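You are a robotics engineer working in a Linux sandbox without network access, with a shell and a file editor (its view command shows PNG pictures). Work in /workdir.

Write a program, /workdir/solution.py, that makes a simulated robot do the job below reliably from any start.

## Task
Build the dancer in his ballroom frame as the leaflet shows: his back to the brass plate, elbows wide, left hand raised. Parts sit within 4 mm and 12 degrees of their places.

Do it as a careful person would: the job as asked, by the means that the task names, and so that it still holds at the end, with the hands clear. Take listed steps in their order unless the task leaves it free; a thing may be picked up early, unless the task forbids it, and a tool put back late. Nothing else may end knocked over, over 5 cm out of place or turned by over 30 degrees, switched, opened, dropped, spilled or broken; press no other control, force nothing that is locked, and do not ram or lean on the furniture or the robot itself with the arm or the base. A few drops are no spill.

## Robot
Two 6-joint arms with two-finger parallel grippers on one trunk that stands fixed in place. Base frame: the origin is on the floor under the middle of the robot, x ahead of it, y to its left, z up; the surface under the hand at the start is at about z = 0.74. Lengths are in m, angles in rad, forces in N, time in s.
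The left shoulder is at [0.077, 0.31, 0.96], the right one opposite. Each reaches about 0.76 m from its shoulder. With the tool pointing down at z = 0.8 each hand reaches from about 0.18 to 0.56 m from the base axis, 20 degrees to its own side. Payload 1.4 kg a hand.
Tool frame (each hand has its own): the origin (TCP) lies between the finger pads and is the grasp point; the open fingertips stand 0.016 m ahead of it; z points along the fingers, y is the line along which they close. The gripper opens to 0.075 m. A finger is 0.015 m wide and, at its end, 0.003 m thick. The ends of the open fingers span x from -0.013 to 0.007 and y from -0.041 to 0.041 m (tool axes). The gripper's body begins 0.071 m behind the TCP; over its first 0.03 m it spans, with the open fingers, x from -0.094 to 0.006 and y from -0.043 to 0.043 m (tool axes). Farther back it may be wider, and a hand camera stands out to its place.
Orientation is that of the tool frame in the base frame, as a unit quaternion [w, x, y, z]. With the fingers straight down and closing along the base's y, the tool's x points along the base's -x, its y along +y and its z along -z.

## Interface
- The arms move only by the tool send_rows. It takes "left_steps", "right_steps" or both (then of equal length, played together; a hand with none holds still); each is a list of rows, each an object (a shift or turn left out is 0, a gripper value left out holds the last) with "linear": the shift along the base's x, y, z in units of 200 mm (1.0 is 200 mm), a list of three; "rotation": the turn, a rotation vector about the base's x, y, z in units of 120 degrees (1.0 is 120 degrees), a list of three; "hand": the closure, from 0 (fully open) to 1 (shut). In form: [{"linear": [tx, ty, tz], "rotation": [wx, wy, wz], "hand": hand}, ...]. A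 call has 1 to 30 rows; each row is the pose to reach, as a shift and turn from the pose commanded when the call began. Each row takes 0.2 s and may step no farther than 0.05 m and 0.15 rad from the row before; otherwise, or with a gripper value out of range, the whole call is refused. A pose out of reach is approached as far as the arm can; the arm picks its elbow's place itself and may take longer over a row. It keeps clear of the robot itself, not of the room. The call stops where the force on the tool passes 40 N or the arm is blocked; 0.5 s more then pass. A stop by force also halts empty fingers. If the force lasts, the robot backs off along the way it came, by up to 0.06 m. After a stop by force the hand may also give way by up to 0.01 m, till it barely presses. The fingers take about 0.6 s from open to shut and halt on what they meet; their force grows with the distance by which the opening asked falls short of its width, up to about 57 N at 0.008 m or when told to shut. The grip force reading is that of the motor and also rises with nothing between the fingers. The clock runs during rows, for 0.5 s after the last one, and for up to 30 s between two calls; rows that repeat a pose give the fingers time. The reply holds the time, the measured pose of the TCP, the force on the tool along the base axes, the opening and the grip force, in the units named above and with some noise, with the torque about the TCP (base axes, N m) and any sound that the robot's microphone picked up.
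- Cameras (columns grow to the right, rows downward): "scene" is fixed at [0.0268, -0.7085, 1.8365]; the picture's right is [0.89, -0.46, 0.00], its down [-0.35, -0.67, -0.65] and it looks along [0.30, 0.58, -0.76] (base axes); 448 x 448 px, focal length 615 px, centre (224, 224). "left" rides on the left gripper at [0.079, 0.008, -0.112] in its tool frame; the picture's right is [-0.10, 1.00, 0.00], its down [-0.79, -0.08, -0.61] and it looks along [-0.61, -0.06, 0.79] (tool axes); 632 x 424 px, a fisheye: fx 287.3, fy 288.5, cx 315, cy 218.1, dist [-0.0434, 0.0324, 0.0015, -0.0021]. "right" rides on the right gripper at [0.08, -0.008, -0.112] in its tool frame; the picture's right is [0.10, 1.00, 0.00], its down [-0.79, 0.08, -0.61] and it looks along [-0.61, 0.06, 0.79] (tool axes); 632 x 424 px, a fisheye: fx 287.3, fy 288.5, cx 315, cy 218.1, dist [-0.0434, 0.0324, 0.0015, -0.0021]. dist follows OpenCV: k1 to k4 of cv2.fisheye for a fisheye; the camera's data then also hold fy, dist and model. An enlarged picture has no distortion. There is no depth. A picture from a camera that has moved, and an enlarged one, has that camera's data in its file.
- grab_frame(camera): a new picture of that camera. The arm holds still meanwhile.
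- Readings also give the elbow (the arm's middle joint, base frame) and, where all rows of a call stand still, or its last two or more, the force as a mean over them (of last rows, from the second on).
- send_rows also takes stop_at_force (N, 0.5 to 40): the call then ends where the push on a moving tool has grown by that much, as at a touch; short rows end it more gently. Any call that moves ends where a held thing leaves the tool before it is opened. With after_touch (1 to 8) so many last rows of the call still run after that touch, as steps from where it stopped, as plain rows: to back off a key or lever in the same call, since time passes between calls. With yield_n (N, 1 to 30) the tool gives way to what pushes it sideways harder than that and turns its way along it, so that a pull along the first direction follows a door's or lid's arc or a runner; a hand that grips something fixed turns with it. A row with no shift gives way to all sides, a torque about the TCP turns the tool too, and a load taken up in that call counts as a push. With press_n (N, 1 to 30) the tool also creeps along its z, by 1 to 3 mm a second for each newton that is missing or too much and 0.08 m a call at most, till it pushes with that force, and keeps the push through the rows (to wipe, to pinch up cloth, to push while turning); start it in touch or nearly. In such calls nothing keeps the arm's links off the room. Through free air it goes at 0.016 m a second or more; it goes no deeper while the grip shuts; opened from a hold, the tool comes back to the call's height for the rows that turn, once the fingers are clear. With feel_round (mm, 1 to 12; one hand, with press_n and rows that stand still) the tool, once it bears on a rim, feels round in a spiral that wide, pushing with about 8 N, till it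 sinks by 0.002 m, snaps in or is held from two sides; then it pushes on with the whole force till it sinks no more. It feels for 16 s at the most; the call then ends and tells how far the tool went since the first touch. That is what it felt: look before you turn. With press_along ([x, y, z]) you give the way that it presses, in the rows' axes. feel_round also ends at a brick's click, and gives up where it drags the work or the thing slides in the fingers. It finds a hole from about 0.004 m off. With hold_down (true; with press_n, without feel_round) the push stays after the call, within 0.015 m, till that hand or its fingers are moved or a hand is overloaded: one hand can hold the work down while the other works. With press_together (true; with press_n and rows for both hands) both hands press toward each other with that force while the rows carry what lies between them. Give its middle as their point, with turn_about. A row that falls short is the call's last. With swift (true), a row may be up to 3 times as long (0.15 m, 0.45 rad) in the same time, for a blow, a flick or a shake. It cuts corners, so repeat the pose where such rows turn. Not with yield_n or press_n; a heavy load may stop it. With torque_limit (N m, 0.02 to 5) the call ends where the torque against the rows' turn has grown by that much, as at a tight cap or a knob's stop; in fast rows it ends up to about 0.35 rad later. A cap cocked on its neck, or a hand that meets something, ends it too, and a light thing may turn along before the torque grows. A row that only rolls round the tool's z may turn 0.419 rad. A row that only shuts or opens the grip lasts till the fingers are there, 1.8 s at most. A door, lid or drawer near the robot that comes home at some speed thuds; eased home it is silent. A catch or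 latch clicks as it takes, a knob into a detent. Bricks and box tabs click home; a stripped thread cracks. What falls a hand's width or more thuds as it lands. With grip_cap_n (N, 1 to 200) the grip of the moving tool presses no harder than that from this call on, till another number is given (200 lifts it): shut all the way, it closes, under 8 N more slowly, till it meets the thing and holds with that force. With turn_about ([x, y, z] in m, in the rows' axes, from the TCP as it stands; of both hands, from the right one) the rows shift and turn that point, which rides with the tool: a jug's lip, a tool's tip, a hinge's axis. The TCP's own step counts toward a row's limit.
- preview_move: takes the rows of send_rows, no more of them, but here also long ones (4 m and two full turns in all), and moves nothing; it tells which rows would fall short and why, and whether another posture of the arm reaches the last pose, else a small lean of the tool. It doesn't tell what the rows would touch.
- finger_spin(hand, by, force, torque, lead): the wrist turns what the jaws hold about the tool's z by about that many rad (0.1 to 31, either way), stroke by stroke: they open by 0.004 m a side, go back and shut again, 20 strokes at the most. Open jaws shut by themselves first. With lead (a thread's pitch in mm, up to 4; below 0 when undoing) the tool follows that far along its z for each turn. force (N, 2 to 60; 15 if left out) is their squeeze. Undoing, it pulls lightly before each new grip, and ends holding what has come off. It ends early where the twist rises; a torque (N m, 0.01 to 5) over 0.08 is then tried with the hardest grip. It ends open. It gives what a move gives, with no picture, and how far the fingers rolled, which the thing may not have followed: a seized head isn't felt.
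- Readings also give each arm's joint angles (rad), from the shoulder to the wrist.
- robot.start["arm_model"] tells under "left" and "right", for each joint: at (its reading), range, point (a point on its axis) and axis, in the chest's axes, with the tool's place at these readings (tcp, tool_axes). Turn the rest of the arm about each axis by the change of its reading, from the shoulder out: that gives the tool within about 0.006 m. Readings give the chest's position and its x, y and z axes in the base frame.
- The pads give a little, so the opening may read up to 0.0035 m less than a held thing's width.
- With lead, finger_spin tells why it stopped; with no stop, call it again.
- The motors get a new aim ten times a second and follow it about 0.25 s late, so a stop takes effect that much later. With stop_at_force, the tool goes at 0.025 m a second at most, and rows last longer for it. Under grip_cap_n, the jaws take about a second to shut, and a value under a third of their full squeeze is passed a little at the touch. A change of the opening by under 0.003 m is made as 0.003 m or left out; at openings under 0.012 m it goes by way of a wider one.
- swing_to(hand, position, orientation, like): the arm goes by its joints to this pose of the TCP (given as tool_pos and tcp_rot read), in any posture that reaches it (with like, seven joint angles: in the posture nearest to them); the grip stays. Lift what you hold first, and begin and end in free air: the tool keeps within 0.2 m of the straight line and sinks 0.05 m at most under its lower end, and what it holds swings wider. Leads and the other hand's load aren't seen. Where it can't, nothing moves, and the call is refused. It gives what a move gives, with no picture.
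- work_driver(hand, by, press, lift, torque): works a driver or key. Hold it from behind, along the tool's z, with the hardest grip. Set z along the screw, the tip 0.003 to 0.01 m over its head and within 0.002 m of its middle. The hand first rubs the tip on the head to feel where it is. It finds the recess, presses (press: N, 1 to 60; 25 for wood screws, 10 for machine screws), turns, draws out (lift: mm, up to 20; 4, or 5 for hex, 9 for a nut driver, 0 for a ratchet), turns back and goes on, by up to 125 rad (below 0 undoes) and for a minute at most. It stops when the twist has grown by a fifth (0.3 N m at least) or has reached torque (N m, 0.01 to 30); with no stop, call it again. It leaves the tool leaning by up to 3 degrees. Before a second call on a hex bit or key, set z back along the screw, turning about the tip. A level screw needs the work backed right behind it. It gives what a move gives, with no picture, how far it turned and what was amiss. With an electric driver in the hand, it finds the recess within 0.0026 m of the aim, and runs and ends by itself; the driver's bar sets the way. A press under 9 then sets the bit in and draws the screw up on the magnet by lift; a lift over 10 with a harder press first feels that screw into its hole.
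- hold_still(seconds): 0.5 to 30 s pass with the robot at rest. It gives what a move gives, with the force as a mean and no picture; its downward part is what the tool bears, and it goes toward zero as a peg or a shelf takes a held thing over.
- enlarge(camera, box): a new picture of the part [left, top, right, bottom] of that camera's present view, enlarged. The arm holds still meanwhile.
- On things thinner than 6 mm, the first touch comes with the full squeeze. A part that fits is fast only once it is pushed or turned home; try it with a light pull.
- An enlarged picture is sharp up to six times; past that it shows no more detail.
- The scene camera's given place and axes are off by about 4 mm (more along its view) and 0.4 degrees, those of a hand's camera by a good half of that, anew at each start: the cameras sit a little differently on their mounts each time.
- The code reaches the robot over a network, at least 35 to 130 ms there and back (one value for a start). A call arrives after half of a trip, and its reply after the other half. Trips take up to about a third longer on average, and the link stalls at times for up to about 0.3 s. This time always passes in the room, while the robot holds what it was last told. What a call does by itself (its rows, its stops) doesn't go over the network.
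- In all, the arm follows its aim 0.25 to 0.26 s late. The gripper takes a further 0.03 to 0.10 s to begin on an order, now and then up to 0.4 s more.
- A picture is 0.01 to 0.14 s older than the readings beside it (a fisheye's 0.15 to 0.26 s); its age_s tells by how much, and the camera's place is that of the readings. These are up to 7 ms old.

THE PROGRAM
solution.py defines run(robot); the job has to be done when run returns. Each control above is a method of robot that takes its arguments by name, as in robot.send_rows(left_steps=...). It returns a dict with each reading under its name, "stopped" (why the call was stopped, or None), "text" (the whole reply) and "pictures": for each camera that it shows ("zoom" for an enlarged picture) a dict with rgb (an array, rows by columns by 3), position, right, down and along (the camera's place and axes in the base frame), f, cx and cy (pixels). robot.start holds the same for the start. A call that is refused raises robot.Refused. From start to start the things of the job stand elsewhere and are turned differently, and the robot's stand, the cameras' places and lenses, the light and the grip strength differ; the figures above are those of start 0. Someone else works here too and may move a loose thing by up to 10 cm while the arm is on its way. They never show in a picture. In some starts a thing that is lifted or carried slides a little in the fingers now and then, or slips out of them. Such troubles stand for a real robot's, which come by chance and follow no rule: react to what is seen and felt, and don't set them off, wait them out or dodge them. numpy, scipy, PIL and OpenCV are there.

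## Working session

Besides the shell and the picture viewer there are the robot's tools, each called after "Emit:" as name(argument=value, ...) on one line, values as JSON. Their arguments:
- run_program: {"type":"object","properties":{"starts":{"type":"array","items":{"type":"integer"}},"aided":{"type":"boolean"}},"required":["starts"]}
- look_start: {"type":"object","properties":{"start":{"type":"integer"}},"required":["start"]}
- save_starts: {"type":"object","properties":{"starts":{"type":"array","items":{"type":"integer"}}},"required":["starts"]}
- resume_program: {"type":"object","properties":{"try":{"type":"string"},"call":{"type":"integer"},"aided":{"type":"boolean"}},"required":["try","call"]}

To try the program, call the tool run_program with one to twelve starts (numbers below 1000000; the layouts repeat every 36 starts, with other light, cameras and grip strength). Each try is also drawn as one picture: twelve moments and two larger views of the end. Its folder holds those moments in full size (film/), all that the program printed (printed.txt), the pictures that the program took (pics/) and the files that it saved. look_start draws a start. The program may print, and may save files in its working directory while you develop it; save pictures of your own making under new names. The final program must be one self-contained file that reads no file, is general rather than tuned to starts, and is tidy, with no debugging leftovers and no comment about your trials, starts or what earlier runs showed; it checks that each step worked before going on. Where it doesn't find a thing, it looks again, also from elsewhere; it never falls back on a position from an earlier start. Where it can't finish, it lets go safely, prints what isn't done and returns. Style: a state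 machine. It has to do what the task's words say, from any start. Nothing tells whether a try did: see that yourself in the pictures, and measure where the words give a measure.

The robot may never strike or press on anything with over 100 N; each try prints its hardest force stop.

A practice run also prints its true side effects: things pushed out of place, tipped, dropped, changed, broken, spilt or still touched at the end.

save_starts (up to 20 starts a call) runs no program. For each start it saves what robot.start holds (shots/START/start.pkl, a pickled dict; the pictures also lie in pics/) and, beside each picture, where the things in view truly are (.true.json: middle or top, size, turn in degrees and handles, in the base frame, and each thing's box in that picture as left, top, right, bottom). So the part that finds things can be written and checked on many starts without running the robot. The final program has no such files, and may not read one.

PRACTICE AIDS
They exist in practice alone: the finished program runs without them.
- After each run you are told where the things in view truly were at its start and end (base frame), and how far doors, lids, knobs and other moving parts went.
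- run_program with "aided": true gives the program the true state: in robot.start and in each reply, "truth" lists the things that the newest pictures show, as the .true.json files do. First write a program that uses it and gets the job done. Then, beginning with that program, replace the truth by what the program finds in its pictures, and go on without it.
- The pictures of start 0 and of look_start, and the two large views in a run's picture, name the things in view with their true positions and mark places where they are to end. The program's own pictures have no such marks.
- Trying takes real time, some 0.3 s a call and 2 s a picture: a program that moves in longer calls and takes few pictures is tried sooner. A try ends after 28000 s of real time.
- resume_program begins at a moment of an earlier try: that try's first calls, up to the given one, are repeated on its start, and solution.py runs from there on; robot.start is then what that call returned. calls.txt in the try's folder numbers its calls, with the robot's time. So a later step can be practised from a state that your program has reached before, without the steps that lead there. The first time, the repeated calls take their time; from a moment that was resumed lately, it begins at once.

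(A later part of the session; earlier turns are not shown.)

```bash
cd /workdir/dev; cat l_job.py drive.py
```

```text
from k_plan import *


# ---------------------------------------------------------------- the job

MOST_SETBACKS, MOST_GRIPS = 12, 10    # for one step
TAPS = np.concatenate([[(0, 0, 0)], ring(oval(1.6, 1.6, count=6), 0)[[0, 3, 1, 4, 2, 5]]]) * MM


class Job:
    """A state machine. Each state does one thing, checks it, and gives the next state."""

    def __init__(self, robot):
        self.room = Room(robot)
        self.finder, self.planner = Finder(self.room), Planner(self.room)
        self.built, self.step, self.part, self.plan = {}, None, None, None
        self.avoid, self.setbacks, self.grips = [], 0, 0

    def run(self):
        state = self.survey
        while state:
            state = self.advance(state)

    def advance(self, state):
        try:
            return state()
        except Setback as setback:
            print(f'{self.step.name if self.step else "survey"}: {setback}')
            self.setbacks += 1
            return self.recover if self.setbacks <= MOST_SETBACKS else self.finish

    # ------------------------------------------------------------ helpers

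    @property
    def arm(self):
        return self.plan.arm

    @property
    def bearer(self):
        return self.built.get(self.step.bearer, self.room.plinth)

    def tool_at(self, height, aside=0):
        """The tool's pose in which the held part is that high above its seat."""
        return self.bearer.pose @ shifted(self.plan.goal, height * EZ + aside) @ inverse(self.part.T)

    def off_seat(self):
        """How the part is shifted and turned from its seat."""
        return twist(inverse(self.bearer.pose @ self.plan.goal) @ self.part.pose)

    def take_stock(self, arm):
        before = self.room.plinth.pose
        self.finder.take_stock(arm, [])
        shift, angle = gap(before, self.room.plinth.pose)
        if shift > 10 * MM or angle > 6 * DEG:
            raise Setback('the plinth has moved')

    def go(self, tool):
        """Takes the working hand to a pose; it looks around before it leaves the open."""
        self.room.travel(self.arm, tool)
        self.take_stock(self.arm)
        if gap(self.arm.tool, tool)[0] > 7 * MM:
            self.arm.glide(tool)

    def watch(self, points, work):
        """Sets the other arm's camera to see the points from across the working arm's view."""
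        room = self.room
        own = unit((work[0] @ self.arm.camera)[:3, 3] - points.mean(0))
        watcher = room.other(self.arm)
        if room.visit(watcher, points, 0.26, lambda ways: 4 * (ways @ own) ** 2 + 2 * np.abs(ways[:, 2] - 0.4), work, self.part):
            self.take_stock(watcher)
        else:
            room.park(watcher)

    def look(self, point, width):
        """Enlarged pictures of a place from each hand that faces it."""
        return [self.room.snap(arm, point, width) for arm in self.room.arms if arm.faces(point)]

    def look_at_part(self):
        return self.look(self.part.middle, 2.2 * self.part.shape.radius + 30 * MM)

    def look_at_peg(self, reach):
        """Learns how the held part stands to the figure."""
        room, part = self.room, self.part
        tip = apply(self.bearer.pose @ self.plan.goal, self.step.length * EZ)
        points = np.concatenate([apply(part.pose, part.shape.hull), [tip - 0.03 * EZ]])
        middle = (points.min(0) + points.max(0)) / 2
        pictures = self.look(middle, 2 * np.linalg.norm(points - middle, axis=1).max() + 25 * MM)
        near = [thing for thing in self.built.values() if thing is self.bearer or np.linalg.norm(thing.middle - tip) < 0.08]
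        room.belief.loosen(part, part.scatter(0.2 * reach, 0.05 * reach, 2 * reach, 6 * reach, self.arm.tool[:3, 1]))
        verdict = room.observe(pictures, [part, room.plinth] + near + self.arm.fingers, reach)
        print('   peg',len(pictures),' '.join(f'{t.kind[:6]}:{v:.2f}' for t,v in verdict.items() if v is not None),'off',self.off_seat()*1000,'hold',twist(inverse(self.plan.hold)@inverse(part.T))*1000) #DBG
        if min(verdict[part] or 0, verdict[self.bearer] or 0) < 0.35:
            raise Setback('the part or its peg is not where it should be')

    def let_go(self, arm, wider):
        arm.held = None
        arm.grip(arm.opening + 1.5 * MM + wider)
        arm.glide(backed(arm.tool, BACK_OFF), 8 * MM)

    # ------------------------------------------------------------ states

    def survey(self):
        self.finder.survey()
        return self.choose

    def choose(self):
        """Takes up the leaflet's next step, with the part that is easiest to bring."""
        step = next((step for step in STEPS if step.name not in self.built), None)
        if step is not self.step:
            self.step, self.avoid, self.setbacks, self.grips = step, [], 0, 0
        self.part = self.plan = None
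        if step is None:
            return self.finish
        loose = [part for part in self.room.loose if part.kind == step.kind]
        if not loose:
            return self.seek
        plans = list(filter(None, [self.planner.plan(part, step, self.bearer, self.avoid) for part in loose]))
        if not plans:
            raise Setback('no hand can take the part')
        self.plan = min(plans, key=lambda plan: plan.cost)
        self.part = self.plan.part
        return self.approach

    def decide(self):
        """Plans the part's next move from where it is now."""
        plan = self.planner.plan(self.part, self.step, self.bearer, self.avoid)
        if plan is None:
            raise Setback('no way is known to bring the part to its peg')
        self.plan = plan
        if self.arm.held is not self.part:
            return self.approach if self.grips < MOST_GRIPS else self.finish
        return {'seat': self.carry, 'table': self.put_down, 'air': self.offer}[plan.way]

    def approach(self):
        """Brings the open hand before the part, and looks at it closely."""
        room, arm, part = self.room, self.arm, self.part
        tool = part.pose @ self.plan.hold
        room.withdraw(arm)
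        arm.grip(self.plan.opening)
        self.go(backed(tool, BACK_OFF))
        if not room.holder(part):
            self.watch(apply(part.pose, part.shape.skin(part.shape.radius / 2)[0]), [tool, backed(tool, BACK_OFF), shifted(tool, LIFT * EZ)])
        if not self.finder.examine(part, self.look_at_part(), variants(part.kind)):
            self.part = None if room.holder(part) else room.remove(part)
            raise Setback('the part is not where it was')
        shift, angle = gap(tool, part.pose @ self.plan.hold)
        return self.take if shift < 6 * MM and angle < 10 * DEG else self.decide

    def take(self):
        """Closes the fingers on the part, and frees it from the table or from the other hand."""
        room, arm, part, plan = self.room, self.arm, self.part, self.plan
        giver = room.holder(part)
        self.grips += 1
        arm.glide(backed(part.pose @ plan.hold, 14 * MM))
        room.observe(self.look_at_part(), [part] + arm.fingers, 3 * MM)
        arm.glide(part.pose @ plan.hold, 4 * MM, free=False)
        print('   take miss',twist(inverse(part.pose@plan.hold)@arm.tool)*1000,'sag',arm.sag*1000) #DBG
        arm.grip(0)
        print('   width %.1f %.1f'%(plan.width*1000,arm.opening*1000)) #DBG
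        if not max(plan.width - 6 * MM, 0.7 * MM) < arm.opening < plan.width + 3 * MM:
            self.avoid.append((arm, plan.hold))
            self.let_go(arm, max(plan.opening - arm.opening, 6 * MM))
            raise Setback('the fingers missed the part')
        if giver:
            self.let_go(giver, 8 * MM)
        arm.held = part
        room.assume(part, arm.tool @ inverse(plan.hold), arm.hand)
        if not giver:
            arm.glide(shifted(arm.tool, LIFT * EZ), 5 * MM)
        return self.gauge

    def gauge(self):
        """Measures how the part sits in the fingers."""
        if not self.finder.examine(self.part, self.look_at_part(), variants(self.part.kind)):
            raise Setback('the part is not to be seen in the fingers')
        return self.decide

    def put_down(self):
        """Sets the part on a free place of the table."""
        room, arm, part = self.room, self.arm, self.part
        self.go(shifted(self.plan.goal, LIFT * EZ) @ inverse(part.T))
        room.belief.loosen(part, part.scatter(*GRIP_PLAY, arm.tool[:3, 1]))
        room.observe(self.look_at_part(), [part] + arm.fingers, 4 * MM)
        arm.glide(shifted(self.plan.goal, 4 * MM * EZ) @ inverse(part.T))
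        arm.glide(shifted(self.plan.goal, -1.5 * MM * EZ) @ inverse(part.T), 2 * MM, free=False)
        print('   down',twist(inverse(self.plan.goal)@part.pose)*1000) #DBG
        room.assume(part, self.plan.goal, room.mat_near(part.middle))
        self.let_go(arm, 11 * MM)
        return self.decide

    def offer(self):
        """Holds the part out for the other hand."""
        self.room.park(self.room.other(self.arm))
        self.go(self.plan.goal @ inverse(self.part.T))
        self.arm.glide(self.plan.goal @ inverse(self.part.T))
        return self.decide

    def carry(self):
        """Brings the part above its peg."""
        step, plan = self.step, self.plan
        self.go(self.tool_at(step.length + STAND_OFF))
        work = [self.tool_at(step.length + h) for h in (3 * MM, STAND_OFF)] + [backed(self.tool_at(plan.release), d) for d in (0, BACK_OFF)]
        self.watch(apply(self.bearer.pose @ plan.goal, np.concatenate([ring(square(0.006), step.length + h) for h in (-0.006, 0.002, 0.008)])), work)
        self.look_at_peg(6 * MM)
        return self.align

    def align(self):
        """Brings the hole just above the peg's tip, till a look no longer tells anything new."""
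        for height in (9 * MM, 3 * MM, 3 * MM, 3 * MM):
            self.arm.glide(self.tool_at(self.step.length + height), 5 * MM)
            before = self.off_seat()
            print('   glided',before*1000) #DBG
            self.look_at_peg(3 * MM)
            news = self.off_seat() - before
            if height < 5 * MM and np.linalg.norm(news[:3]) < 0.7 * MM and np.linalg.norm(news[3:]) < 2 * DEG:
                break
        return self.thread

    def thread(self):
        """Lowers the hole over the peg's tip. Where the part lands on the tip, it tries a little to each side."""
        arm, length = self.arm, self.step.length
        for aside in TAPS:
            if np.linalg.norm(self.off_seat()[:3] - aside - (length + 3 * MM) * EZ) > 1.3 * MM:
                arm.glide(self.tool_at(length + 3 * MM, aside), 3 * MM)
            arm.glide(self.tool_at(length - 6 * MM, aside), 1.3 * MM, free=False)
            print('   tap',aside*1000,(self.off_seat()-np.r_[0,0,length,0,0,0])*1000) #DBG
            if self.off_seat()[2] < length - 3.3 * MM:
                return self.lower
        self.avoid.append((arm, self.plan.hold))
        raise Setback('the hole does not find the peg')

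    def lower(self):
        """Guides the part down its peg, and lets go."""
        room, arm, part = self.room, self.arm, self.part
        self.look_at_peg(4 * MM)
        if np.linalg.norm(self.off_seat()[:2]) > 3.5 * MM:
            raise Setback('the part went beside its peg')
        goal, stalls = self.plan.release, 0
        while stalls < 2 and (height := self.off_seat()[2]) > goal:
            arm.glide(self.tool_at(max(height - (25 - 15 * stalls) * MM, goal - 2.5 * MM)), 4 * MM, free=False)
            stalls += self.off_seat()[2] > height - 3 * MM
            print('   lowered',self.off_seat()*1000) #DBG
        self.plan.release = self.off_seat()[2]
        room.assume(part, self.bearer.pose @ self.plan.goal, room.plinth)
        self.let_go(arm, 6 * MM)
        return self.verify

    def verify(self):
        """Checks that the part sits on its seat."""
        room, part = self.room, self.part
        room.belief.loosen(room.plinth, room.plinth.scatter(1.5 * MM, 0, 0, 0.02))
        heights = np.arange(0, max(self.plan.release, 0) + 4 * MM, 4 * MM)
        pictures = self.look(part.middle + heights[-1] / 2 * EZ, 2.2 * part.shape.radius + heights[-1] + 45 * MM)
        figure = [room.plinth] + list(self.built.values())
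        room.observe(pictures, figure, 5 * MM)
        seen = self.finder.examine(part, pictures, [pose(position=height * EZ) for height in heights])
        off = self.off_seat()
        print('   verify',seen,off*1000) #DBG
        if not seen or np.linalg.norm(off[:3]) > 3.5 * MM or np.linalg.norm(off[3:]) > 10 * DEG:
            raise Setback('the part does not sit on its seat')
        part.put(shifted(self.bearer.pose @ self.plan.goal, max(off[2] - 1 * MM, 0) * EZ), room.plinth)
        room.belief.restart(part, part.scatter(*SEAT_PLAY))
        room.observe(pictures, figure + [part], 2 * MM)
        print('   seated',self.off_seat()*1000) #DBG
        self.built[self.step.name] = part
        return self.choose

    def recover(self):
        return None

    def seek(self):
        return None

    def finish(self):
        for arm in self.room.arms:
            self.room.park(arm)
"""dev driver: logs states, checkpoints each step, draws fits"""
import os,sys,glob,json,traceback
from l_job import *
import dbg,viz
np.set_printoptions(precision=1,suppress=True,linewidth=200)
def drive(robot,stop=None,resume=None,patch=None):
    sys.stdout=open('log.txt','w',1);os.makedirs('ck',exist_ok=True);os.makedirs('v',exist_ok=True)
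    robot=dbg.Spy(robot)
    if resume:
        path,n=resume;obj=dbg.load(path,robot);robot.n=n
        if isinstance(obj,Finder):
            J=Job.__new__(Job);J.room,J.finder,J.planner=obj.room,obj,Planner(obj.room);J.built={};J.step=J.part=J.plan=None;J.avoid=[];J.setbacks=J.grips=0;name='choose'
        else: J,name=obj
    else: J=Job(robot);name='survey'
    for a in J.room.arms: a.sag=getattr(a,'sag',np.zeros(6))
    if patch: patch(J)
    cnt=[0]
    obs=Room.observe
    def observe(room,pictures,things,*a,**k):
        v=obs(room,pictures,things,*a,**k)
        if any(p.fisheye is None for p in pictures) and any(t.kind not in('finger',) for t in things) and J.step:
            ims=[viz.draw(p,th,bl,count=150) for p,th,bl in room.views(pictures,things)]
            h=max(i.shape[0] for i in ims);im=np.hstack([np.pad(i,((0,h-i.shape[0]),(0,0),(0,0))) for i in ims])
            cv2.imwrite(f'v/{robot.n:04d}.jpg',im[...,::-1],[1,85])
        return v
    Room.observe=observe
    state=getattr(J,name)
    while state:
        name=state.__name__
        p=J.plan
        print(robot.stamp(),name.upper(),J.step.name if J.step else '',f'{p.arm.side} {p.way} c{p.cost:.1f} w{p.width*1000:.0f} rel{p.release*1000:.0f}' if p and name in('approach','carry','put_down','offer') else '')
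        if name in('choose','decide','carry','recover','align','approach'): 
            dbg.dump((J,name),f'ck/{robot.n:04d}_{name}.pkl')
        if stop and stop(J,name): break
        try: state=J.advance(state) if hasattr(J,'advance') else state()
        except Setback as e: print('SETBACK',e);state=J.recover
        except Exception: traceback.print_exc(file=sys.stdout);break
    print(robot.stamp(),'END')
```

```bash
cd /workdir/dev; cat j_find.py
```

```text
from i_match import *


# ---------------------------------------------------------------- finding the things of the job

KIT = ['shoe', 'shoe', 'shin', 'shin', 'thigh', 'thigh', 'pelvis', 'waist ring', 'waist ring', 'chest', 'left scapula',
       'right scapula', 'upper arm', 'upper arm', 'raised forearm', 'level forearm', 'raised hand', 'level hand', 'neck ring', 'head']
UNKNOWN = [Shape(block(GREY, (-220, 300), (-520, 520), (100, 110))), Shape(block(GREY, (-200, 200), (-200, 200), (110, 170))),
           Shape(Piece([ring([(140, 0), (300, 0), (450, 265), (290, 265)], y, axis=1) for y in (-520, -10)], PAPER))]


def variants(kind):
    """Moves, in a part's own axes, after which it looks much the same."""
    shape = SHAPES[kind]
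    yaws, flips = {'shin': ((0, 30, 60), 1), 'thigh': ((0, 30, 60), 1), 'neck ring': ((0, 30, 60), 1),
                   'pelvis': ((0,), 0), 'waist ring': ((0,), 0), 'left scapula': ((0,), 0), 'right scapula': ((0,), 0),
                   'chest': ((0, 180), 0), 'raised hand': ((0, 180), 0)}.get(kind, ((0, 180), 1))
    return [pose(about(2, yaw * DEG) @ about(0, flip * np.pi), shape.middle) @ pose(position=-shape.middle)
            for flip in range(flips + 1) for yaw in yaws]


class Finder:
    """Finds the table, the plinth, the leaflet and the parts."""

    def __init__(self, room):
        self.room = room
        self.greys = {arm: [] for arm in room.arms}

    def explain(self, pictures, without=()):
        """Masks what is known already."""
        room, space = self.room, self.room.space()
        for picture in pictures:
            things = [(t.shape, t.pose) for t in room.things
                      if t.kind != 'mat' and t not in without and picture.may_show(t.shape, t.pose)]
            points = picture.explain(things, TABLE_HEIGHT + MAT_HEIGHT / 2)
            local = apply(inverse(room.table.T), points)[..., :2]
            on_table = ((local > TABLE_LOW + 0.01) & (local < TABLE_HIGH - 0.01)).all(-1)
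            margin = 4 if picture.fisheye is None else 1
            picture.bare = ndimage.binary_erosion(picture.open, iterations=margin, border_value=1) \
                & on_table & (np.abs(space.off_mats(points)) > 8 * MM)

    def best_of(self, kind, shape, pictures, poses, reach):
        """Fits a large thing from several rough poses; gives the best fit's support and pose."""
        blockers = [(t.shape, t.chain) for t in self.room.things if t.kind not in ('mat', kind)]
        found = []
        for T in poses:
            node = Node(T, [0.02, 0.02, 0.002, 0.004, 0.004, 0.15])
            fit = Fit([(picture, [(shape, [node])], blockers) for picture in pictures if picture.may_show(shape, T)], ladder(reach))
            share, count = fit.support()
            found.append((share * min(count / 100, 1), flat(node.T)))
            fit.undo()
        return max(found, key=lambda item: item[0])

    def find_table(self, pictures):
        """Places the table by its green mats; tells whether they were there."""
        room = self.room
        poses = flat_poses(pose(position=TABLE_HEIGHT * EZ), np.arange(0.22, 0.6, 0.008), np.arange(-0.06, 0.32, 0.008))
        points = np.concatenate([apply(mat.T, MAT.skin(0.02)[0][::3]) for mat in room.mats])
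        for picture in pictures:
            picture.explain([(BEAM, np.eye(4))], TABLE_HEIGHT)
        room.table.T = poses[scan(pictures, poses, points, GREEN, np.ones(len(points))).argmax()]
        room.observe(pictures, room.mats, 0.035)
        return any((share or 0) > 0.3 for share in room.observe(pictures, room.mats, 0.006).values())

    def learn_grey(self, arm, picture):
        """Learns the table's colour in the arm's camera from a whole picture."""
        self.explain([picture])
        points = flat_poses(self.room.table.T, np.arange(-0.18, 0.18, 0.01), np.arange(-0.55, 0.55, 0.01))[:, :3, 3]
        pixels = picture.project(points[self.room.space().off_mats(points) > 0.015])
        pixels = pixels[picture.open_at(pixels)]
        if len(pixels) > 50:
            self.greys[arm].append(picture.sample(pixels[None], 1)[0] + arm.grey)
            arm.grey[:] = np.median(np.concatenate(self.greys[arm]), 0)

    def find_plinth(self, pictures):
        """The plinth's pose, from its brown top and its brass plate, or None."""
        self.explain(pictures, [self.room.plinth])
        x, y = grid(np.linspace(-96, 96, 13), np.linspace(-78, 78, 11))
        plate = np.linspace(-45, 45, 8)
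        points = np.stack([np.append(x, plate), np.append(y, 0 * plate - 49), np.full(len(x) + 8, 16)], 1) * MM
        inside = (np.abs(x) < 70) & (np.abs(y) < 55)
        outside = (np.abs(x) > 90) | (np.abs(y) > 70)
        paints, weights = np.repeat([BROWN, BRASS], [len(x), 8]), np.append(inside - 0.7 * outside, np.full(8, 4))
        poses = flat_poses(self.room.table.T, np.arange(-0.17, 0.2, 0.015), np.arange(-0.17, 0.18, 0.015))
        core = np.linalg.norm(points[:, :2], axis=1) < 0.06
        start = poses[scan(pictures, poses, points[core], BROWN, np.ones(core.sum())).argmax()]
        near = np.arange(-0.04, 0.041, 0.01)
        poses = flat_poses(start, near, near, np.arange(40) * 9 * DEG)
        share, T = self.best_of('plinth', PLINTH, pictures, poses[np.argsort(-scan(pictures, poses, points, paints, weights))[:3]], 0.015)
        plate_seen = scan(pictures, T[None], points[-8:], BRASS, np.ones(8))[0]
        return T if share > 0.4 and plate_seen > 1 else None

    def find_leaflet(self, pictures):
        """The leaflet's pose, from the white rim of its board, or None."""
        self.explain(pictures, [self.room.leaflet])
        up, across = np.linspace(8, 290, 12), np.linspace(-200, 200, 16)
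        rims = [(np.concatenate([up, up, 0 * across + inset]), np.concatenate([0 * up + 212 - inset, 0 * up - 212 + inset, across]))
                for inset in (8, -12)]
        along, y = np.concatenate(rims, 1)
        points = np.stack([along * 0.5, y, along * 0.866], 1) * MM
        poses = flat_poses(self.room.table.T, np.arange(0.14, 0.35, 0.01), np.arange(-0.34, -0.18, 0.01), np.arange(-18, 19, 3) * DEG)
        scores = scan(pictures, poses, points, PAPER, np.repeat([1, -0.6], len(y) // 2))
        share, T = self.best_of('leaflet', LEAFLET, pictures, poses[np.argsort(-scores)[:4]], 0.02)
        return T if share > 0.35 else None

    def sweep(self, arm, low, high, sides=3):
        """Enlarged and whole pictures that show the table between two corners (table axes) from several sides."""
        room = self.room
        cells = flat_poses(room.table.T, *[np.arange(a, b + 0.01, 0.04) for a, b in zip(low, high)])[:, :3, 3] + 0.02 * EZ
        cells = cells[cells[:, 0] > 0.172]
        near = np.linalg.norm(cells[:, None] - cells, axis=-1) < 0.1
        need, seen, pictures = np.full(len(cells), sides), [np.zeros_like(cells)], []
        for _ in range(5 * sides):
            for thing in filter(None, [room.basket, room.leaflet, room.plinth]):
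                need[thing.shape.depth(apply(inverse(thing.pose), cells - 0.018 * EZ)) < 5 * MM] = 0
            wants = near @ need.clip(0) ** 2 * (need > 0)
            if not wants.any() or (pictures and wants.max() < 3):
                break
            k = wants.argmax()
            wanted, before = near[k] & (need > 0), need.copy()
            earlier = np.array(seen)[:, k]
            if room.visit(arm, cells[wanted], 0.34, lambda ways: 3 * (0.85 - ways[:, 2]).clip(0) + crowding(ways, earlier, 0.5)):
                pictures.append(self.take_stock(arm, pictures))
                frame = pictures[-1]
                rays = frame.pose[:3, 3] - cells
                ways = unit(rays)
                good = frame.open_at(frame.project(cells)) & (ways[:, 2] > 0.6) & (np.linalg.norm(rays, axis=1) < 0.55) \
                    & (ways @ frame.pose[:3, 2] < -0.72) & (np.sum(np.array(seen) * ways, -1).max(0) < np.cos(0.25))
                while (counts := (near & good & (need > 0)).sum(1) * (1 + 0.5 * wanted)).max() > 3:
                    group = near[counts.argmax()] & good & (need > 0)
                    pictures.append(room.keep(room.snap(arm, (cells[group].min(0) + cells[group].max(0)) / 2, 0.24), arm))
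                    shown = good & pictures[-1].contains(pictures[-1].project(cells), 40)
                    seen.append(ways * shown[:, None])
                    need, good = need - shown, good & ~shown & ~group
            if (need == before)[wanted].mean() > 0.5:
                need -= wanted & (need == before)
        return pictures

    def take_stock(self, arm, earlier):
        """Takes a whole picture, which also tells of the hand, the plinth and the leaflet."""
        room = self.room
        picture = room.snap(arm)
        self.learn_grey(arm, picture)
        room.observe([picture], room.mats + room.stands, 0.012)
        room.observe([picture], arm.fingers, 3 * MM)
        if room.plinth is None or not room.track(room.plinth, [picture]):
            T = self.find_plinth([picture])
            room.plinth = room.replace(room.plinth, 'plinth', PLINTH, T)
            if room.plinth:
                room.track(room.plinth, [picture])
        frames = [p for p in earlier if p.fisheye is not None][-2:] + [picture]
        if room.leaflet is None or not room.track(room.leaflet, [picture]):
            room.leaflet = room.replace(room.leaflet, 'leaflet', LEAFLET, self.find_leaflet(frames)) 
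        self.explain([picture])
        return room.keep(picture, arm)

    def survey(self):
        """Finds everything; gives the kinds of the parts that it didn't find."""
        room = self.room
        pictures = [arm.picture(room.robot.start['pictures'][arm.side]) for arm in room.arms]
        for arm, picture in zip(room.arms, pictures):
            room.observe([picture], arm.fingers, 3 * MM)
        self.find_table(pictures)
        room.unknown = [Thing('unknown', shape, np.eye(4), room.table) for shape in UNKNOWN]
        pictures = []
        for arm, side in zip(room.arms, (1, -1)):
            room.park(room.other(arm))
            pictures += self.sweep(arm, (-0.17, min(side * 0.03, side * 0.47)), (0.23, max(side * 0.03, side * 0.47)))
        room.unknown = []
        self.search(pictures, KIT, (-0.185, -0.52), (0.28, 0.52))
        return pictures

    def spots(self, pictures, kinds, low, high, attempt):
        """For each kind, the places between two corners (table axes) where such a part is likeliest."""
        room, cell = self.room, 3 * MM
        axes = [np.arange(a, b, cell) for a, b in zip(low, high)]
        ground = flat_poses(room.table.T, *axes)[:, :3, 3]
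        ground[:, 2] = room.space().ground(ground, 0)
        levels = np.array([6, 16, 32, 55]) * MM
        volume = evidence(pictures, (ground + levels[:, None, None] * EZ).reshape(-1, 3)).reshape(4, len(axes[0]), len(axes[1]), -1)
        volume[:, ground[:, 0].reshape(volume.shape[1:3]) < 0.16] = 0
        found = {}
        for kind in dict.fromkeys(kinds):
            shape = SHAPES[kind]
            own = np.isin(PART_PAINTS, [piece.colour for piece in shape.pieces if piece.radius > 0.3 * shape.radius])
            layers = volume[..., own].sum(-1)
            plan = ndimage.gaussian_filter(layers[:2].sum(0) + 0.7 * layers[2:].sum(0), shape.radius / 4 / cell)
            peaks = np.flatnonzero((plan == ndimage.maximum_filter(plan, int(shape.radius / cell / 2) * 2 + 1)) & (plan > 0.12))
            rivals = sum(SHAPES[other].pieces[0].colour == shape.pieces[0].colour for other in kinds)
            found[kind] = ground[peaks[np.argsort(-plan.ravel()[peaks])[:rivals + 3 + 2 * attempt]]]
        return found

    def clearest(self, pictures, spot, radius, count=4):
        """The pictures that show a place best, from differing sides."""
        points = spot + np.concatenate([ring(oval(radius, radius, count=8), z) for z in (0.004, radius)]) * [0.7, 0.7, 1]
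        ways = unit(np.array([picture.pose[:3, 3] for picture in pictures]) - spot)
        worth = np.array([picture.open_at(picture.project(points)).mean() ** 2
                          * min(picture.scale(apply(inverse(picture.pose), spot)) / 2000, 1) for picture in pictures])
        chosen = []
        while len(chosen) < count and worth.max() > 0.08:
            k = worth.argmax()
            chosen.append(pictures[k])
            worth *= (np.arccos((ways @ ways[k]).clip(-1, 1)) / 0.3).clip(0.1, 1)
            worth[k] = 0
        return chosen

    def search(self, pictures, kinds, low, high):
        """Looks for parts of these kinds between two corners; adds those that it finds to the room, and gives them."""
        room, kinds, found = self.room, list(kinds), []
        for attempt in range(4):
            self.explain(pictures)
            space = room.space()
            blockers = [(t.shape, t.chain) for t in room.things if t.kind != 'mat']
            matches = []
            for kind, spots in self.spots(pictures, kinds, low, high, attempt).items():
                shape, rough = SHAPES[kind], []
                for spot in spots:
                    chosen = self.clearest(pictures, spot, shape.radius)
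                    lifts = np.arange(0, 9 if attempt < 2 else 50, 4) * MM
                    rough += [(*guess, chosen) for guess in guesses(shape, chosen, spot, space, lifts, 4)] if chosen else []
                rough.sort(key=lambda guess: -guess[0])
                matches += [(kind, Match(shape, T, chosen, blockers, space)) for _, T, chosen in rough[:(6 + 3 * attempt) * kinds.count(kind)]]
            new = []
            for kind, match in sorted(matches, key=lambda item: -item[1].score):
                if kind in kinds and match.share > 0.64 - 0.06 * attempt and match.score > 0 and not any(overlap(match.shape, match.T, t) for t in new):
                    match = self.polish(kind, match, space)
                    new.append(room.add(kind, match.shape, match.T, PLAY))
                    kinds.remove(kind)
            room.parts += new
            found += new
            if not kinds:
                break
        return found

    def examine(self, part, pictures, moves):
        """Settles the pose of a part from pictures of this moment; False if it isn't there.
        moves: other poses to try, in its own axes."""
        room, holder = self.room, self.room.holder(part)
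        fingers = [finger for arm in room.arms for finger in arm.fingers]
        self.explain(pictures, [part])
        blockers = [(t.shape, t.chain) for t in room.things if t.kind != 'mat' and t is not part]
        space = None if holder else room.space(without=[part])
        room.observe(pictures, fingers, 3 * MM)
        matches = [Match(part.shape, part.pose @ move, pictures, blockers, space, 0.8) for move in moves]
        if max(match.share for match in matches) < 0.65 and part.carrier is not room.plinth:
            spread = part.scatter(4 * MM, 0.3 * MM, 0.05, 0.3, holder.tool[:3, 1] if holder else EZ)
            matches += [Match(part.shape, part.pose @ untwist(slide), pictures, blockers, space)
                        for slide in room.random.multivariate_normal(np.zeros(6), spread, 16)]
        best = max(matches, key=lambda match: match.score + 0.04 * abs(match.score) * (match is matches[0]))
        print('   examine',len(pictures),part.kind,' '.join(f'{m.share:.2f}/{m.score:.0f}' for m in matches[:6]),len(matches),f'best {best.share:.2f}','moved',twist(inverse(part.pose)@best.T)*1000) #DBG
        if best.share < 0.45:
            return False
        room.assume(part, best.T, part.carrier)
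        return (room.observe(pictures, [part] + fingers, 2.5 * MM)[part] or 0) > 0.4

    def polish(self, kind, match, space):
        """Tries the poses that look much like a match."""
        tried = [Match(match.shape, match.T @ move, match.pictures, match.blockers, space, 0.6) for move in variants(kind)]
        return max(tried + [match], key=lambda m: m.score)


def crowding(ways, earlier, width):
    """A cost for directions of view that lie near earlier ones."""
    return 2 * (1 - np.arccos((ways @ np.reshape(earlier, (-1, 3)).T).clip(-1, 1)) / width).clip(0).sum(1)


def overlap(shape, T, thing):
    """Whether a shape in a pose takes up the room of a thing."""
    points = apply(inverse(thing.pose) @ T, shape.skin(shape.radius / 8)[0])
    back = apply(inverse(T) @ thing.pose, thing.shape.skin(thing.shape.radius / 8)[0])
    return max((thing.shape.distance(points) < 1 * MM).mean(), (shape.distance(back) < 1 * MM).mean()) > 0.08
```

```bash
cd /workdir/dev; cat k_plan.py
```

```text
from j_find import *


# ---------------------------------------------------------------- the leaflet's steps

class Step:
    """One part goes down on a peg. Its seat (mm, degrees) is given in the axes of the thing that bears the peg."""

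    def __init__(self, name, kind, bearer, seat, yaw, peg_length, turns=1):
        self.name, self.kind, self.bearer, self.length = name, kind, bearer, peg_length * MM
        self.seat = pose(about(2, yaw * DEG), np.multiply(seat, MM))
        self.seats = self.seat @ pose(about(2, np.arange(turns) * 2 * np.pi / turns))
        if kind == 'waist ring':
            self.seats = np.concatenate([self.seats, self.seats @ pose(about(0, np.pi), 11 * MM * EZ)])


STEPS = [
    *[Step(f'{side} {kind}', kind, 'plinth', (x, -7.5, z), 0, 164 - z, turns)
      for kind, z, turns in (('shoe', 16, 1), ('shin', 30, 4), ('thigh', 88, 4)) for side, x in (('left', -16.65), ('right', 16.65))],
    Step('pelvis', 'pelvis', 'plinth', (0, -7.5, 147), 0, 17, 2),
    Step('lower waist ring', 'waist ring', 'pelvis', (0, 0, 30), 0, 44, 2),
    Step('upper waist ring', 'waist ring', 'pelvis', (0, 0, 41), 0, 33, 2),
    Step('chest', 'chest', 'pelvis', (0, 0, 52), 0, 22),
    Step('left scapula', 'left scapula', 'chest', (-30.7, 0, 42), 0, 23.9),
    Step('right scapula', 'right scapula', 'chest', (30.7, 0, 42), 0, 23.9),
    Step('left upper arm', 'upper arm', 'chest', (-30.7, 0, 49.8), 165, 16.1),
    Step('right upper arm', 'upper arm', 'chest', (30.7, 0, 49.8), 15, 16.1),
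    Step('raised forearm', 'raised forearm', 'left upper arm', (55.5, 0, 8.9), 0, 8.4),
    Step('level forearm', 'level forearm', 'right upper arm', (55.5, 0, 8.9), 90, 8.4),
    Step('raised hand', 'raised hand', 'raised forearm', (11.4, 0, 50), 0, 8.9),
    Step('level hand', 'level hand', 'level forearm', (47.45, 0, 0), 0, 8.4),
    Step('neck ring', 'neck ring', 'chest', (0, 0, 67.8), 0, 26, 4),
    Step('head', 'head', 'chest', (0, 0, 78.9), 0, 14.9),
]


# ---------------------------------------------------------------- grips

def around(axis=EZ, start=EX, angles=range(0, 180, 15)):
    """Lines across an axis, at these angles (degrees) from a start."""
    axes = frame(axis, start)
    return [np.cos(angle * DEG) * axes[:, 0] + np.sin(angle * DEG) * axes[:, 1] for angle in angles]


ROLLED, SWUNG = around(EX, EY, (0, 15, 30, 45, 68, 90, 112, 135, 150, 165)), around(EZ, EY, range(-45, 46, 15))
# Where each part may be pinched: a point (mm), the lines along which the fingers close, and a cost.
PINCHES = {
    'shoe': [((0, 3, 6.5), [EX], 0), ((0, 14, 6), [EX], 0.1), ((0, 12.85, 5), [EY], 1.5), ((0, 8, 7), [EZ], 1)],
    'shin': [((0, 0, 33), around(), 0.1), ((0, 0, 44), around(), 0)],
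    'thigh': [((0, 0, 34), around(), 0.2), ((0, 0, 46), around(), 0)],
    'pelvis': [((0, 0, 15), [EY], 0), ((0, 0, 13), [EX], 0.8), ((0, 0, 48), [EX, EY], 0.2), ((0, 0, 62), [EX, EY], 0.4)],
    'waist ring': [((0, 0, 5.5), [EY], 0), ((0, 0, 5.5), [EX], 0.5), ((14, 0, 5.5), [EZ], 0.5), ((-14, 0, 5.5), [EZ], 0.5)],
    'chest': [((0, 0, 29), [EY], 0), ((0, 0, 50), [EY], 0.5), ((0, 0, 80), [EX, EY], 0.3), ((0, 0, 86), [EX, EY], 0.4),
              ((0, 0, 11), [EX], 2), *[((x * 30.7, 0, 59), around(angles=(15 * x, 90 + 15 * x)), 1.5) for x in (-1, 1)],
              *[((x, y, 21), [EZ], 1.5) for x in (-22, 22) for y in (-8, 8)]],
    'upper arm': [((0, 0, 9), SWUNG, 0.4), ((19, 0, 9), ROLLED, 0)],
    'raised forearm': [((1.5, 0, 12), around(), 0.3), ((4.2, 0, 24), around((1, 0, 4)), 0), ((7.5, 0, 37), around((1, 0, 3.5)), 0.3)],
    'level forearm': [((0, 0, 4.5), SWUNG, 0.4), ((22, 0, 0), ROLLED, 0)],
    'raised hand': [((0, 0, 7), around(angles=range(-30, 31, 15)), 0.1), ((0, 0, 20), [EX], 0.3), ((0, 0, 27), [EY], 0.6)],
    'level hand': [((0, 0, 5), SWUNG, 0.3), ((20, 0, 1.6), [EY], 0), ((26, 0, 3), [EY], 0.3), ((32, 0, 1.6), [EZ], 1.2), ((0, 0, 4.5), [EZ], 0.5)],
    'neck ring': [((0, 0, 5.5), around(), 0), ((0, 0, 7.5), around(), 0.3), ((0, 0, 5.5), [EZ], 1)],
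    'head': [((0, -0.6, 26), around(), 0)],
}
for _side, _kind in ((-1, 'left scapula'), (1, 'right scapula')):
    PINCHES[_kind] = [((0, -14, 3.9), [EX], 0), ((0, -2, 3.9), [EX], 0), ((0, -8, 3.9), [EY], 0.1), ((0, -12, 3.9), [EZ], 0.5),
                      ((-15 * _side, -24.4, -14), [EY], 0.8), ((-17 * _side, -24.4, 1), [EY], 0.8)]
# Where on the pads (tool axes, mm) the pinched point may lie, and a cost.
PADS = [((0, 0, 3), 0), ((0, 0, 8), 0.15), ((0, 0, 11.5), 0.5), ((3.5, 0, 11), 0.7), ((-3.5, 0, 11), 0.7)]


def backed(tools, distance):
    return shifted(tools, -distance * tools[..., :3, 2])


class Grips:
    """Ways to hold a part: the tool's poses in the part's axes, with the widths between the pads, and costs."""

    def __init__(self, poses, widths, costs):
        self.poses, self.widths, self.costs = poses, widths, costs
        self.openings = np.minimum(widths + 13 * MM, WIDEST)

    def plus(self, hold, width):
        return Grips(np.concatenate([self.poses, hold[None]]), np.append(self.widths, width), np.append(self.costs, 0))


def pinch(shape, centre, line, pads):
    """The tool's poses, widths and costs for one pinch. Slanted faces cost more."""
    points, normals, _ = shape.skin(1.2 * MM)
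    along = (points - centre) @ line
    near = np.linalg.norm(points - centre - along[:, None] * line, axis=1) < 3 * MM
    near &= np.abs(along) < (36 * MM if np.abs(along[near]).min() > 4.5 * MM else 5 * MM)
    ends = along[near].min(), along[near].max()
    slant = max(np.arccos(min(abs(unit(normals[near & (np.abs(along - end) < 2 * MM)].sum(0)) @ line), 1)) for end in ends)
    points = points[(along > ends[0] - 3 * MM) & (along < ends[1] + 3 * MM)]
    across = frame(line, EZ if abs(line[2]) < 0.9 else EX)[:, [1, 2, 0]] @ about(1, np.arange(24) * 15 * DEG)
    rotations = np.concatenate([across, across @ about(2, np.pi)])
    for pad, cost in pads:
        for T in pose(rotations, centre - rotations @ pad * MM):
            x, y, z = apply(inverse(T), points).T / MM
            y = y[(np.abs(x) < 6.4) & (np.abs(z - 3) < 10.4)] * MM
            yield shifted(T, T[:3, 1] * (y.min() + y.max()) / 2), np.ptp(y), cost + min(slant / (20 * DEG), 1.2) ** 2


@functools.cache
def grips(kind):
    shape = SHAPES[kind]
    found = [(T, width, cost + more) for centre, lines, cost in PINCHES[kind] for line in lines
             for T, width, more in pinch(shape, np.multiply(centre, MM), line, PADS[:3] if len(lines) > 7 else PADS)]
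    poses, widths, costs = map(np.array, zip(*found))
    alone = Space([(shape, np.eye(4))])
    clear = np.min([alone.hand_clear(backed(poses, d), widths + 5 * MM, 3 * MM) for d in (0, 0.01, 0.02)], 0)
    keep = (clear > 0.5 * MM) & (widths < WIDEST - 5 * MM)
    return Grips(poses[keep], widths[keep], costs[keep])


def resting(kind, up):
    """The rotations in which a part may be put down, to be taken anew; among them the one nearest to its present up."""
    limb = [EZ, -EZ, EY, -EY]
    ups = {'left scapula': [-EZ, (0.7, 0, 0.7), (0, -0.7, 0.7), EY], 'right scapula': [-EZ, (-0.7, 0, 0.7), (0, -0.7, 0.7), EY],
           'level hand': [(0.25, 0, 1), EY, -EY], 'raised hand': [EZ, EX, -EX], 'chest': [EZ, EY, -EY], 'upper arm': limb,
           'level forearm': limb, 'waist ring': [EZ, -EZ], 'neck ring': [EZ, -EZ], 'shoe': [EZ, EX, -EX]}.get(kind, [EZ])
    steady = rests(SHAPES[kind])
    return np.swapaxes(frame(steady[np.unique((np.array(ups + [up]) @ steady.T).argmax(1))], [0.8, 0.5, 0.33]), 1, 2)


# ---------------------------------------------------------------- planning how a part gets to its seat

STAND_OFF, BACK_OFF, LIFT, THREADED = 30 * MM, 40 * MM, 25 * MM, 9 * MM
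REGRIP_COST, DETOUR_COST = 4.0, 14.0    # of one more grip, and of a way on that isn't known yet


def penalty(margin, least, enough):
    """A cost that rises as a margin shrinks, and is endless below the least."""
    return np.where(margin > least, 2 * ((enough - margin) / (enough - least)).clip(0) ** 2, np.inf)


def varied(poses, costs, count):
    """The numbers of cheap poses that differ from each other."""
    costs, chosen = costs.copy(), []
    while len(chosen) < count and np.isfinite(costs.min()):
        chosen.append(costs.argmin())
        shift, angle = gap(poses, poses[chosen[-1]])
        costs += (1 - shift / 0.015 - angle / 0.7).clip(0) * 2
        costs[chosen[-1]] = np.inf
    return chosen


class Plan:
    """The next move of a part: which arm holds it how, and where it goes.
    way 'seat': the goal is a seat in the bearer's axes, and the fingers let go at the release height above it.
    way 'table' or 'air': the goal is a pose in the room, in which the part is taken anew."""

    def __init__(self, cost, part, arm, table, grip, way, goal, release=0.0):
        self.cost, self.part, self.arm, self.way, self.goal, self.release = cost, part, arm, way, goal, release
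        self.hold, self.width, self.opening = table.poses[grip], table.widths[grip], table.openings[grip]


class Planner:
    """Finds grips with which a part can be taken and set on its peg, if need be by way of the table or of the other hand."""

    def __init__(self, room):
        self.room = room

    def reach(self, arm, tools):
        """The cost of tool poses for the joints."""
        return penalty(slack(arm.hand.joints(tools, rough=True)), 0.05, 0.25)

    def at_rest(self, arm, space, tools, openings, costs):
        """The costs of taking or leaving a part with these tool poses."""
        ways = [tools, backed(tools, BACK_OFF / 2), backed(tools, BACK_OFF), shifted(tools, LIFT * EZ)]
        costs = costs + np.max([self.reach(arm, way) for way in ways], 0)
        clear = np.full(len(tools), FAR)
        for way in ways[:4 if space.balls is None else 3]:
            k = np.flatnonzero(np.isfinite(costs) & (clear > 1 * MM))
            if len(k):
                clear[k] = np.min([clear[k], space.hand_clear(way[k], openings[k], 8 * MM), space.arm_clear(arm.side, way[k])], 0)
        return costs + penalty(clear, 1.5 * MM, 7 * MM)

    def at_seat(self, arm, space, step, seat, table, costs):
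        """The costs of setting a part on its peg with each grip, and how high above its seat each would let go."""
        def tools_at(height, k):
            return shifted(seat, height * EZ) @ table.poses[k]

        alive, best, release = np.flatnonzero(np.isfinite(costs)), np.full(len(costs), np.inf), np.zeros(len(costs))
        clear, strain = np.full(len(costs), 8 * MM), np.zeros(len(costs))
        least = max(step.length - THREADED, 1.5 * MM)
        for height in [step.length + STAND_OFF, step.length + 8 * MM, step.length, *np.linspace(least, 1.5 * MM, int(least / 0.012) + 2)]:
            strain[alive] = np.maximum(strain[alive], self.reach(arm, tools_at(height, alive)))
            alive = alive[np.isfinite(strain[alive]) & (clear[alive] > 1 * MM)]
            if not len(alive):
                break
            tools, widths = tools_at(height, alive), table.widths[alive]
            clear[alive] = np.min([clear[alive], space.hand_clear(tools, widths, 8 * MM), space.arm_clear(arm.side, tools)], 0)
            if height <= least:
                free = np.min([clear[alive]] + [space.hand_clear(backed(tools, d), widths + 7 * MM, 8 * MM)
                                                for d in (0, 0.012, 0.025, BACK_OFF)], 0)
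                cost = penalty(free, 1 * MM, 6 * MM) + np.maximum(strain[alive], self.reach(arm, backed(tools, BACK_OFF))) \
                    + height / 0.025 + (height / 0.04) ** 2
                better = cost < best[alive]
                best[alive[better]], release[alive[better]] = cost[better], height
        return costs + best, release

    def taking(self, arm, part, table):
        """The cost for an arm to come to hold the part with each grip."""
        room, holder = self.room, self.room.holder(part)
        if arm is holder:
            return np.append(np.full(len(table.poses) - 1, np.inf), 0)
        leaving = [item for d in (0, BACK_OFF / 2) for item in hand_outline(backed(holder.tool, d), holder.opening + 8 * MM)] if holder else []
        space = room.space(arm if holder else None, without=[part], extra=leaving)
        return self.at_rest(arm, space, part.pose @ table.poses, table.openings, table.costs + 2 * bool(holder))

    def plan(self, part, step, bearer, avoid=()):
        """The cheapest plan for a part, or None. avoid: arms and grips that didn't work."""
        room, table, holder = self.room, grips(part.kind), self.room.holder(part)
        space = room.space(without=[part])
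        if holder:
            table = table.plus(inverse(part.T), holder.opening + 1 * MM)
        taking = np.array([self.taking(arm, part, table) for arm in room.arms])
        if not np.isfinite(taking.min()):
            return None
        dislike = np.zeros_like(taking)
        for arm, hold in avoid:
            shift, angle = gap(table.poses, hold)
            dislike[room.arms.index(arm)] += 2 * ((shift < 12 * MM) & (angle < 25 * DEG))

        def seating(wanted):
            found = np.array([[self.at_seat(arm, space, step, bearer.pose @ seat, table, costs) for seat in step.seats]
                              for arm, costs in zip(room.arms, np.where(wanted, dislike, np.inf))])
            return found[:, :, 0].min(1), found[:, :, 0].argmin(1), found[:, :, 1]

        direct, which, release = seating(taking < taking.min() + REGRIP_COST)
        side, grip = np.unravel_index((taking + direct).argmin(), direct.shape)
        plans = [Plan(taking[side, grip] + direct[side, grip], part, room.arms[side], table, grip, 'seat',
                      step.seats[which[side, grip]], release[side, which[side, grip], grip])]
        if plans[0].cost > taking.min() + REGRIP_COST + 1:
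            onward = np.minimum(seating(True)[0], DETOUR_COST) + dislike + table.costs + REGRIP_COST
            plans += self.by_air(part, space, table, taking + dislike, onward) + self.by_table(part, space, table, taking + dislike, onward)
        best = min(plans, key=lambda plan: plan.cost)
        return best if np.isfinite(best.cost) else None

    def by_air(self, part, space, table, taking, onward):
        """Plans in which the other hand takes the part over."""
        pairs = []
        for side in (0, 1):
            lasts = np.array(varied(table.poses, onward[1 - side], 120))
            for first in varied(table.poses, taking[side], 10):
                giver = Space([item for d, more in ((0, 0), (0, 8 * MM), (BACK_OFF / 2, 8 * MM))
                               for item in hand_outline(backed(table.poses[first], d), table.widths[first] + more)])
                clear = np.min([giver.hand_clear(backed(table.poses[lasts], d), table.openings[lasts], 9 * MM) for d in (0, 0.02)], 0)
                costs = taking[side, first] + onward[1 - side, lasts] + penalty(clear, 3 * MM, 8 * MM)
                pairs += [(costs[k], side, first, lasts[k]) for k in np.argsort(costs)[:3] if np.isfinite(costs[k])]
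        for cost, side, first, last in sorted(pairs)[:12]:
            meeting = self.meeting(self.room.arms[side], space, table.poses[[first, last]], table.openings[last])
            if meeting is not None:
                return [Plan(cost, part, self.room.arms[side], table, first, 'air', meeting)]
        return []

    def meeting(self, giver, space, holds, opening):
        """A pose for a part in which two hands can hold it at once, or None."""
        room, count = self.room, 20000
        arms = giver, room.other(giver)
        places = pose(Rotation.random(count, room.random).as_matrix(), room.random.uniform((0.26, -0.2, 0.84), (0.45, 0.25, 1.12), (count, 3)))
        costs = 4 * places[:, 2, 3] + sum(self.reach(arm, backed(places @ hold, d)) for arm, hold in zip(arms, holds) for d in (0, BACK_OFF))
        for k in np.argsort(costs)[:min(150, np.isfinite(costs).sum())]:
            tools = places[k] @ holds
            ways = [np.stack([tool, backed(tool, BACK_OFF)]) for tool in tools]
            if all(min(space.hand_clear(way, opening).min(), space.arm_clear(arm.side, way, ball_centres(other.side, other.hand.joints(tool))).min())
                   > 18 * MM for arm, other, way, tool in zip(arms, arms[::-1], ways, tools[::-1])):
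                return places[k]
        return None

    def places(self, part, space):
        """Poses in which a part might be put down on free places of the table."""
        room, shape = self.room, part.shape
        spots = flat_poses(room.table.T, np.arange(-0.12, 0.25, 0.015), np.arange(-0.45, 0.46, 0.015))[:, :3, 3]
        spots[:, 2] = space.ground(spots)
        points = space.bundles.reshape(-1, 3)
        points = points[(points[:, 2] > TABLE_HEIGHT + MAT_HEIGHT + 0.5 * MM) & (points[:, 2] < 1.1)]
        low = points[:, 2] < TABLE_HEIGHT + 0.05
        free = np.min([cKDTree(points[low, :2]).query(spots[:, :2])[0], cKDTree(points[~low, :2]).query(spots[:, :2])[0] - 0.035,
                       np.abs(space.off_mats(spots)) + 0.012], 0) - shape.radius
        chosen = []
        for want in ((0.3, 0.02), (0.4, 0.0), (0.33, -0.14), (0.4, 0.2), (0.38, 0.36), (0.3, 0.3)):
            merit = np.minimum(free, 0.05) - 0.25 * np.linalg.norm(spots[:, :2] - want, axis=1)
            merit[free < 0.015] = -np.inf
            if np.isfinite(merit.max()):
                chosen.append(merit.argmax())
                free[np.linalg.norm(spots - spots[chosen[-1]], axis=1) < 0.03] = 0
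        rotations = (about(2, np.arange(12) * 30 * DEG) @ resting(part.kind, part.pose[2, :3])[:, None]).reshape(-1, 3, 3)
        offsets = -rotations @ shape.middle
        offsets[:, 2] = -(rotations[:, 2] @ shape.hull.T).min(1)
        return pose(rotations, spots[chosen][:, None] + offsets).reshape(-1, 4, 4)

    def by_table(self, part, space, table, taking, onward):
        """Plans in which the part is put down first. The costs of a place are guessed low, and checked once it looks best."""
        arms, places, checked = self.room.arms, self.places(part, space), set()
        costs = np.full((2, len(places), len(table.poses)), np.inf, np.float32)
        useful = np.flatnonzero((taking.min(0) < taking.min() + 6) | (onward.min(0) < onward.min() + 6))
        for p, place in enumerate(places):
            k = useful[table.poses[useful, :3, 2] @ place[2, :3] < -0.3]
            k = k[apply(place @ table.poses[k], PALM.hull)[..., 2].min(1) > space.ground(place[:3, 3]) + 5 * MM]
            for side, arm in enumerate(arms):
                costs[side, p, k] = self.reach(arm, place @ table.poses[k])
        for _ in range(80 if len(places) else 0):
            total = taking[:, None] + costs + (costs + onward[:, None]).min((0, 2))[:, None]
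            side, p, grip = np.unravel_index(total.argmin(), total.shape)
            if not np.isfinite(total.min()):
                break
            if p in checked:
                return [Plan(total.min(), part, arms[side], table, grip, 'table', places[p])]
            checked.add(p)
            for side, arm in enumerate(arms):
                costs[side, p] = self.at_rest(arm, space, places[p] @ table.poses, table.openings, np.where(np.isfinite(costs[side, p]), 0, np.inf))
        return []
```

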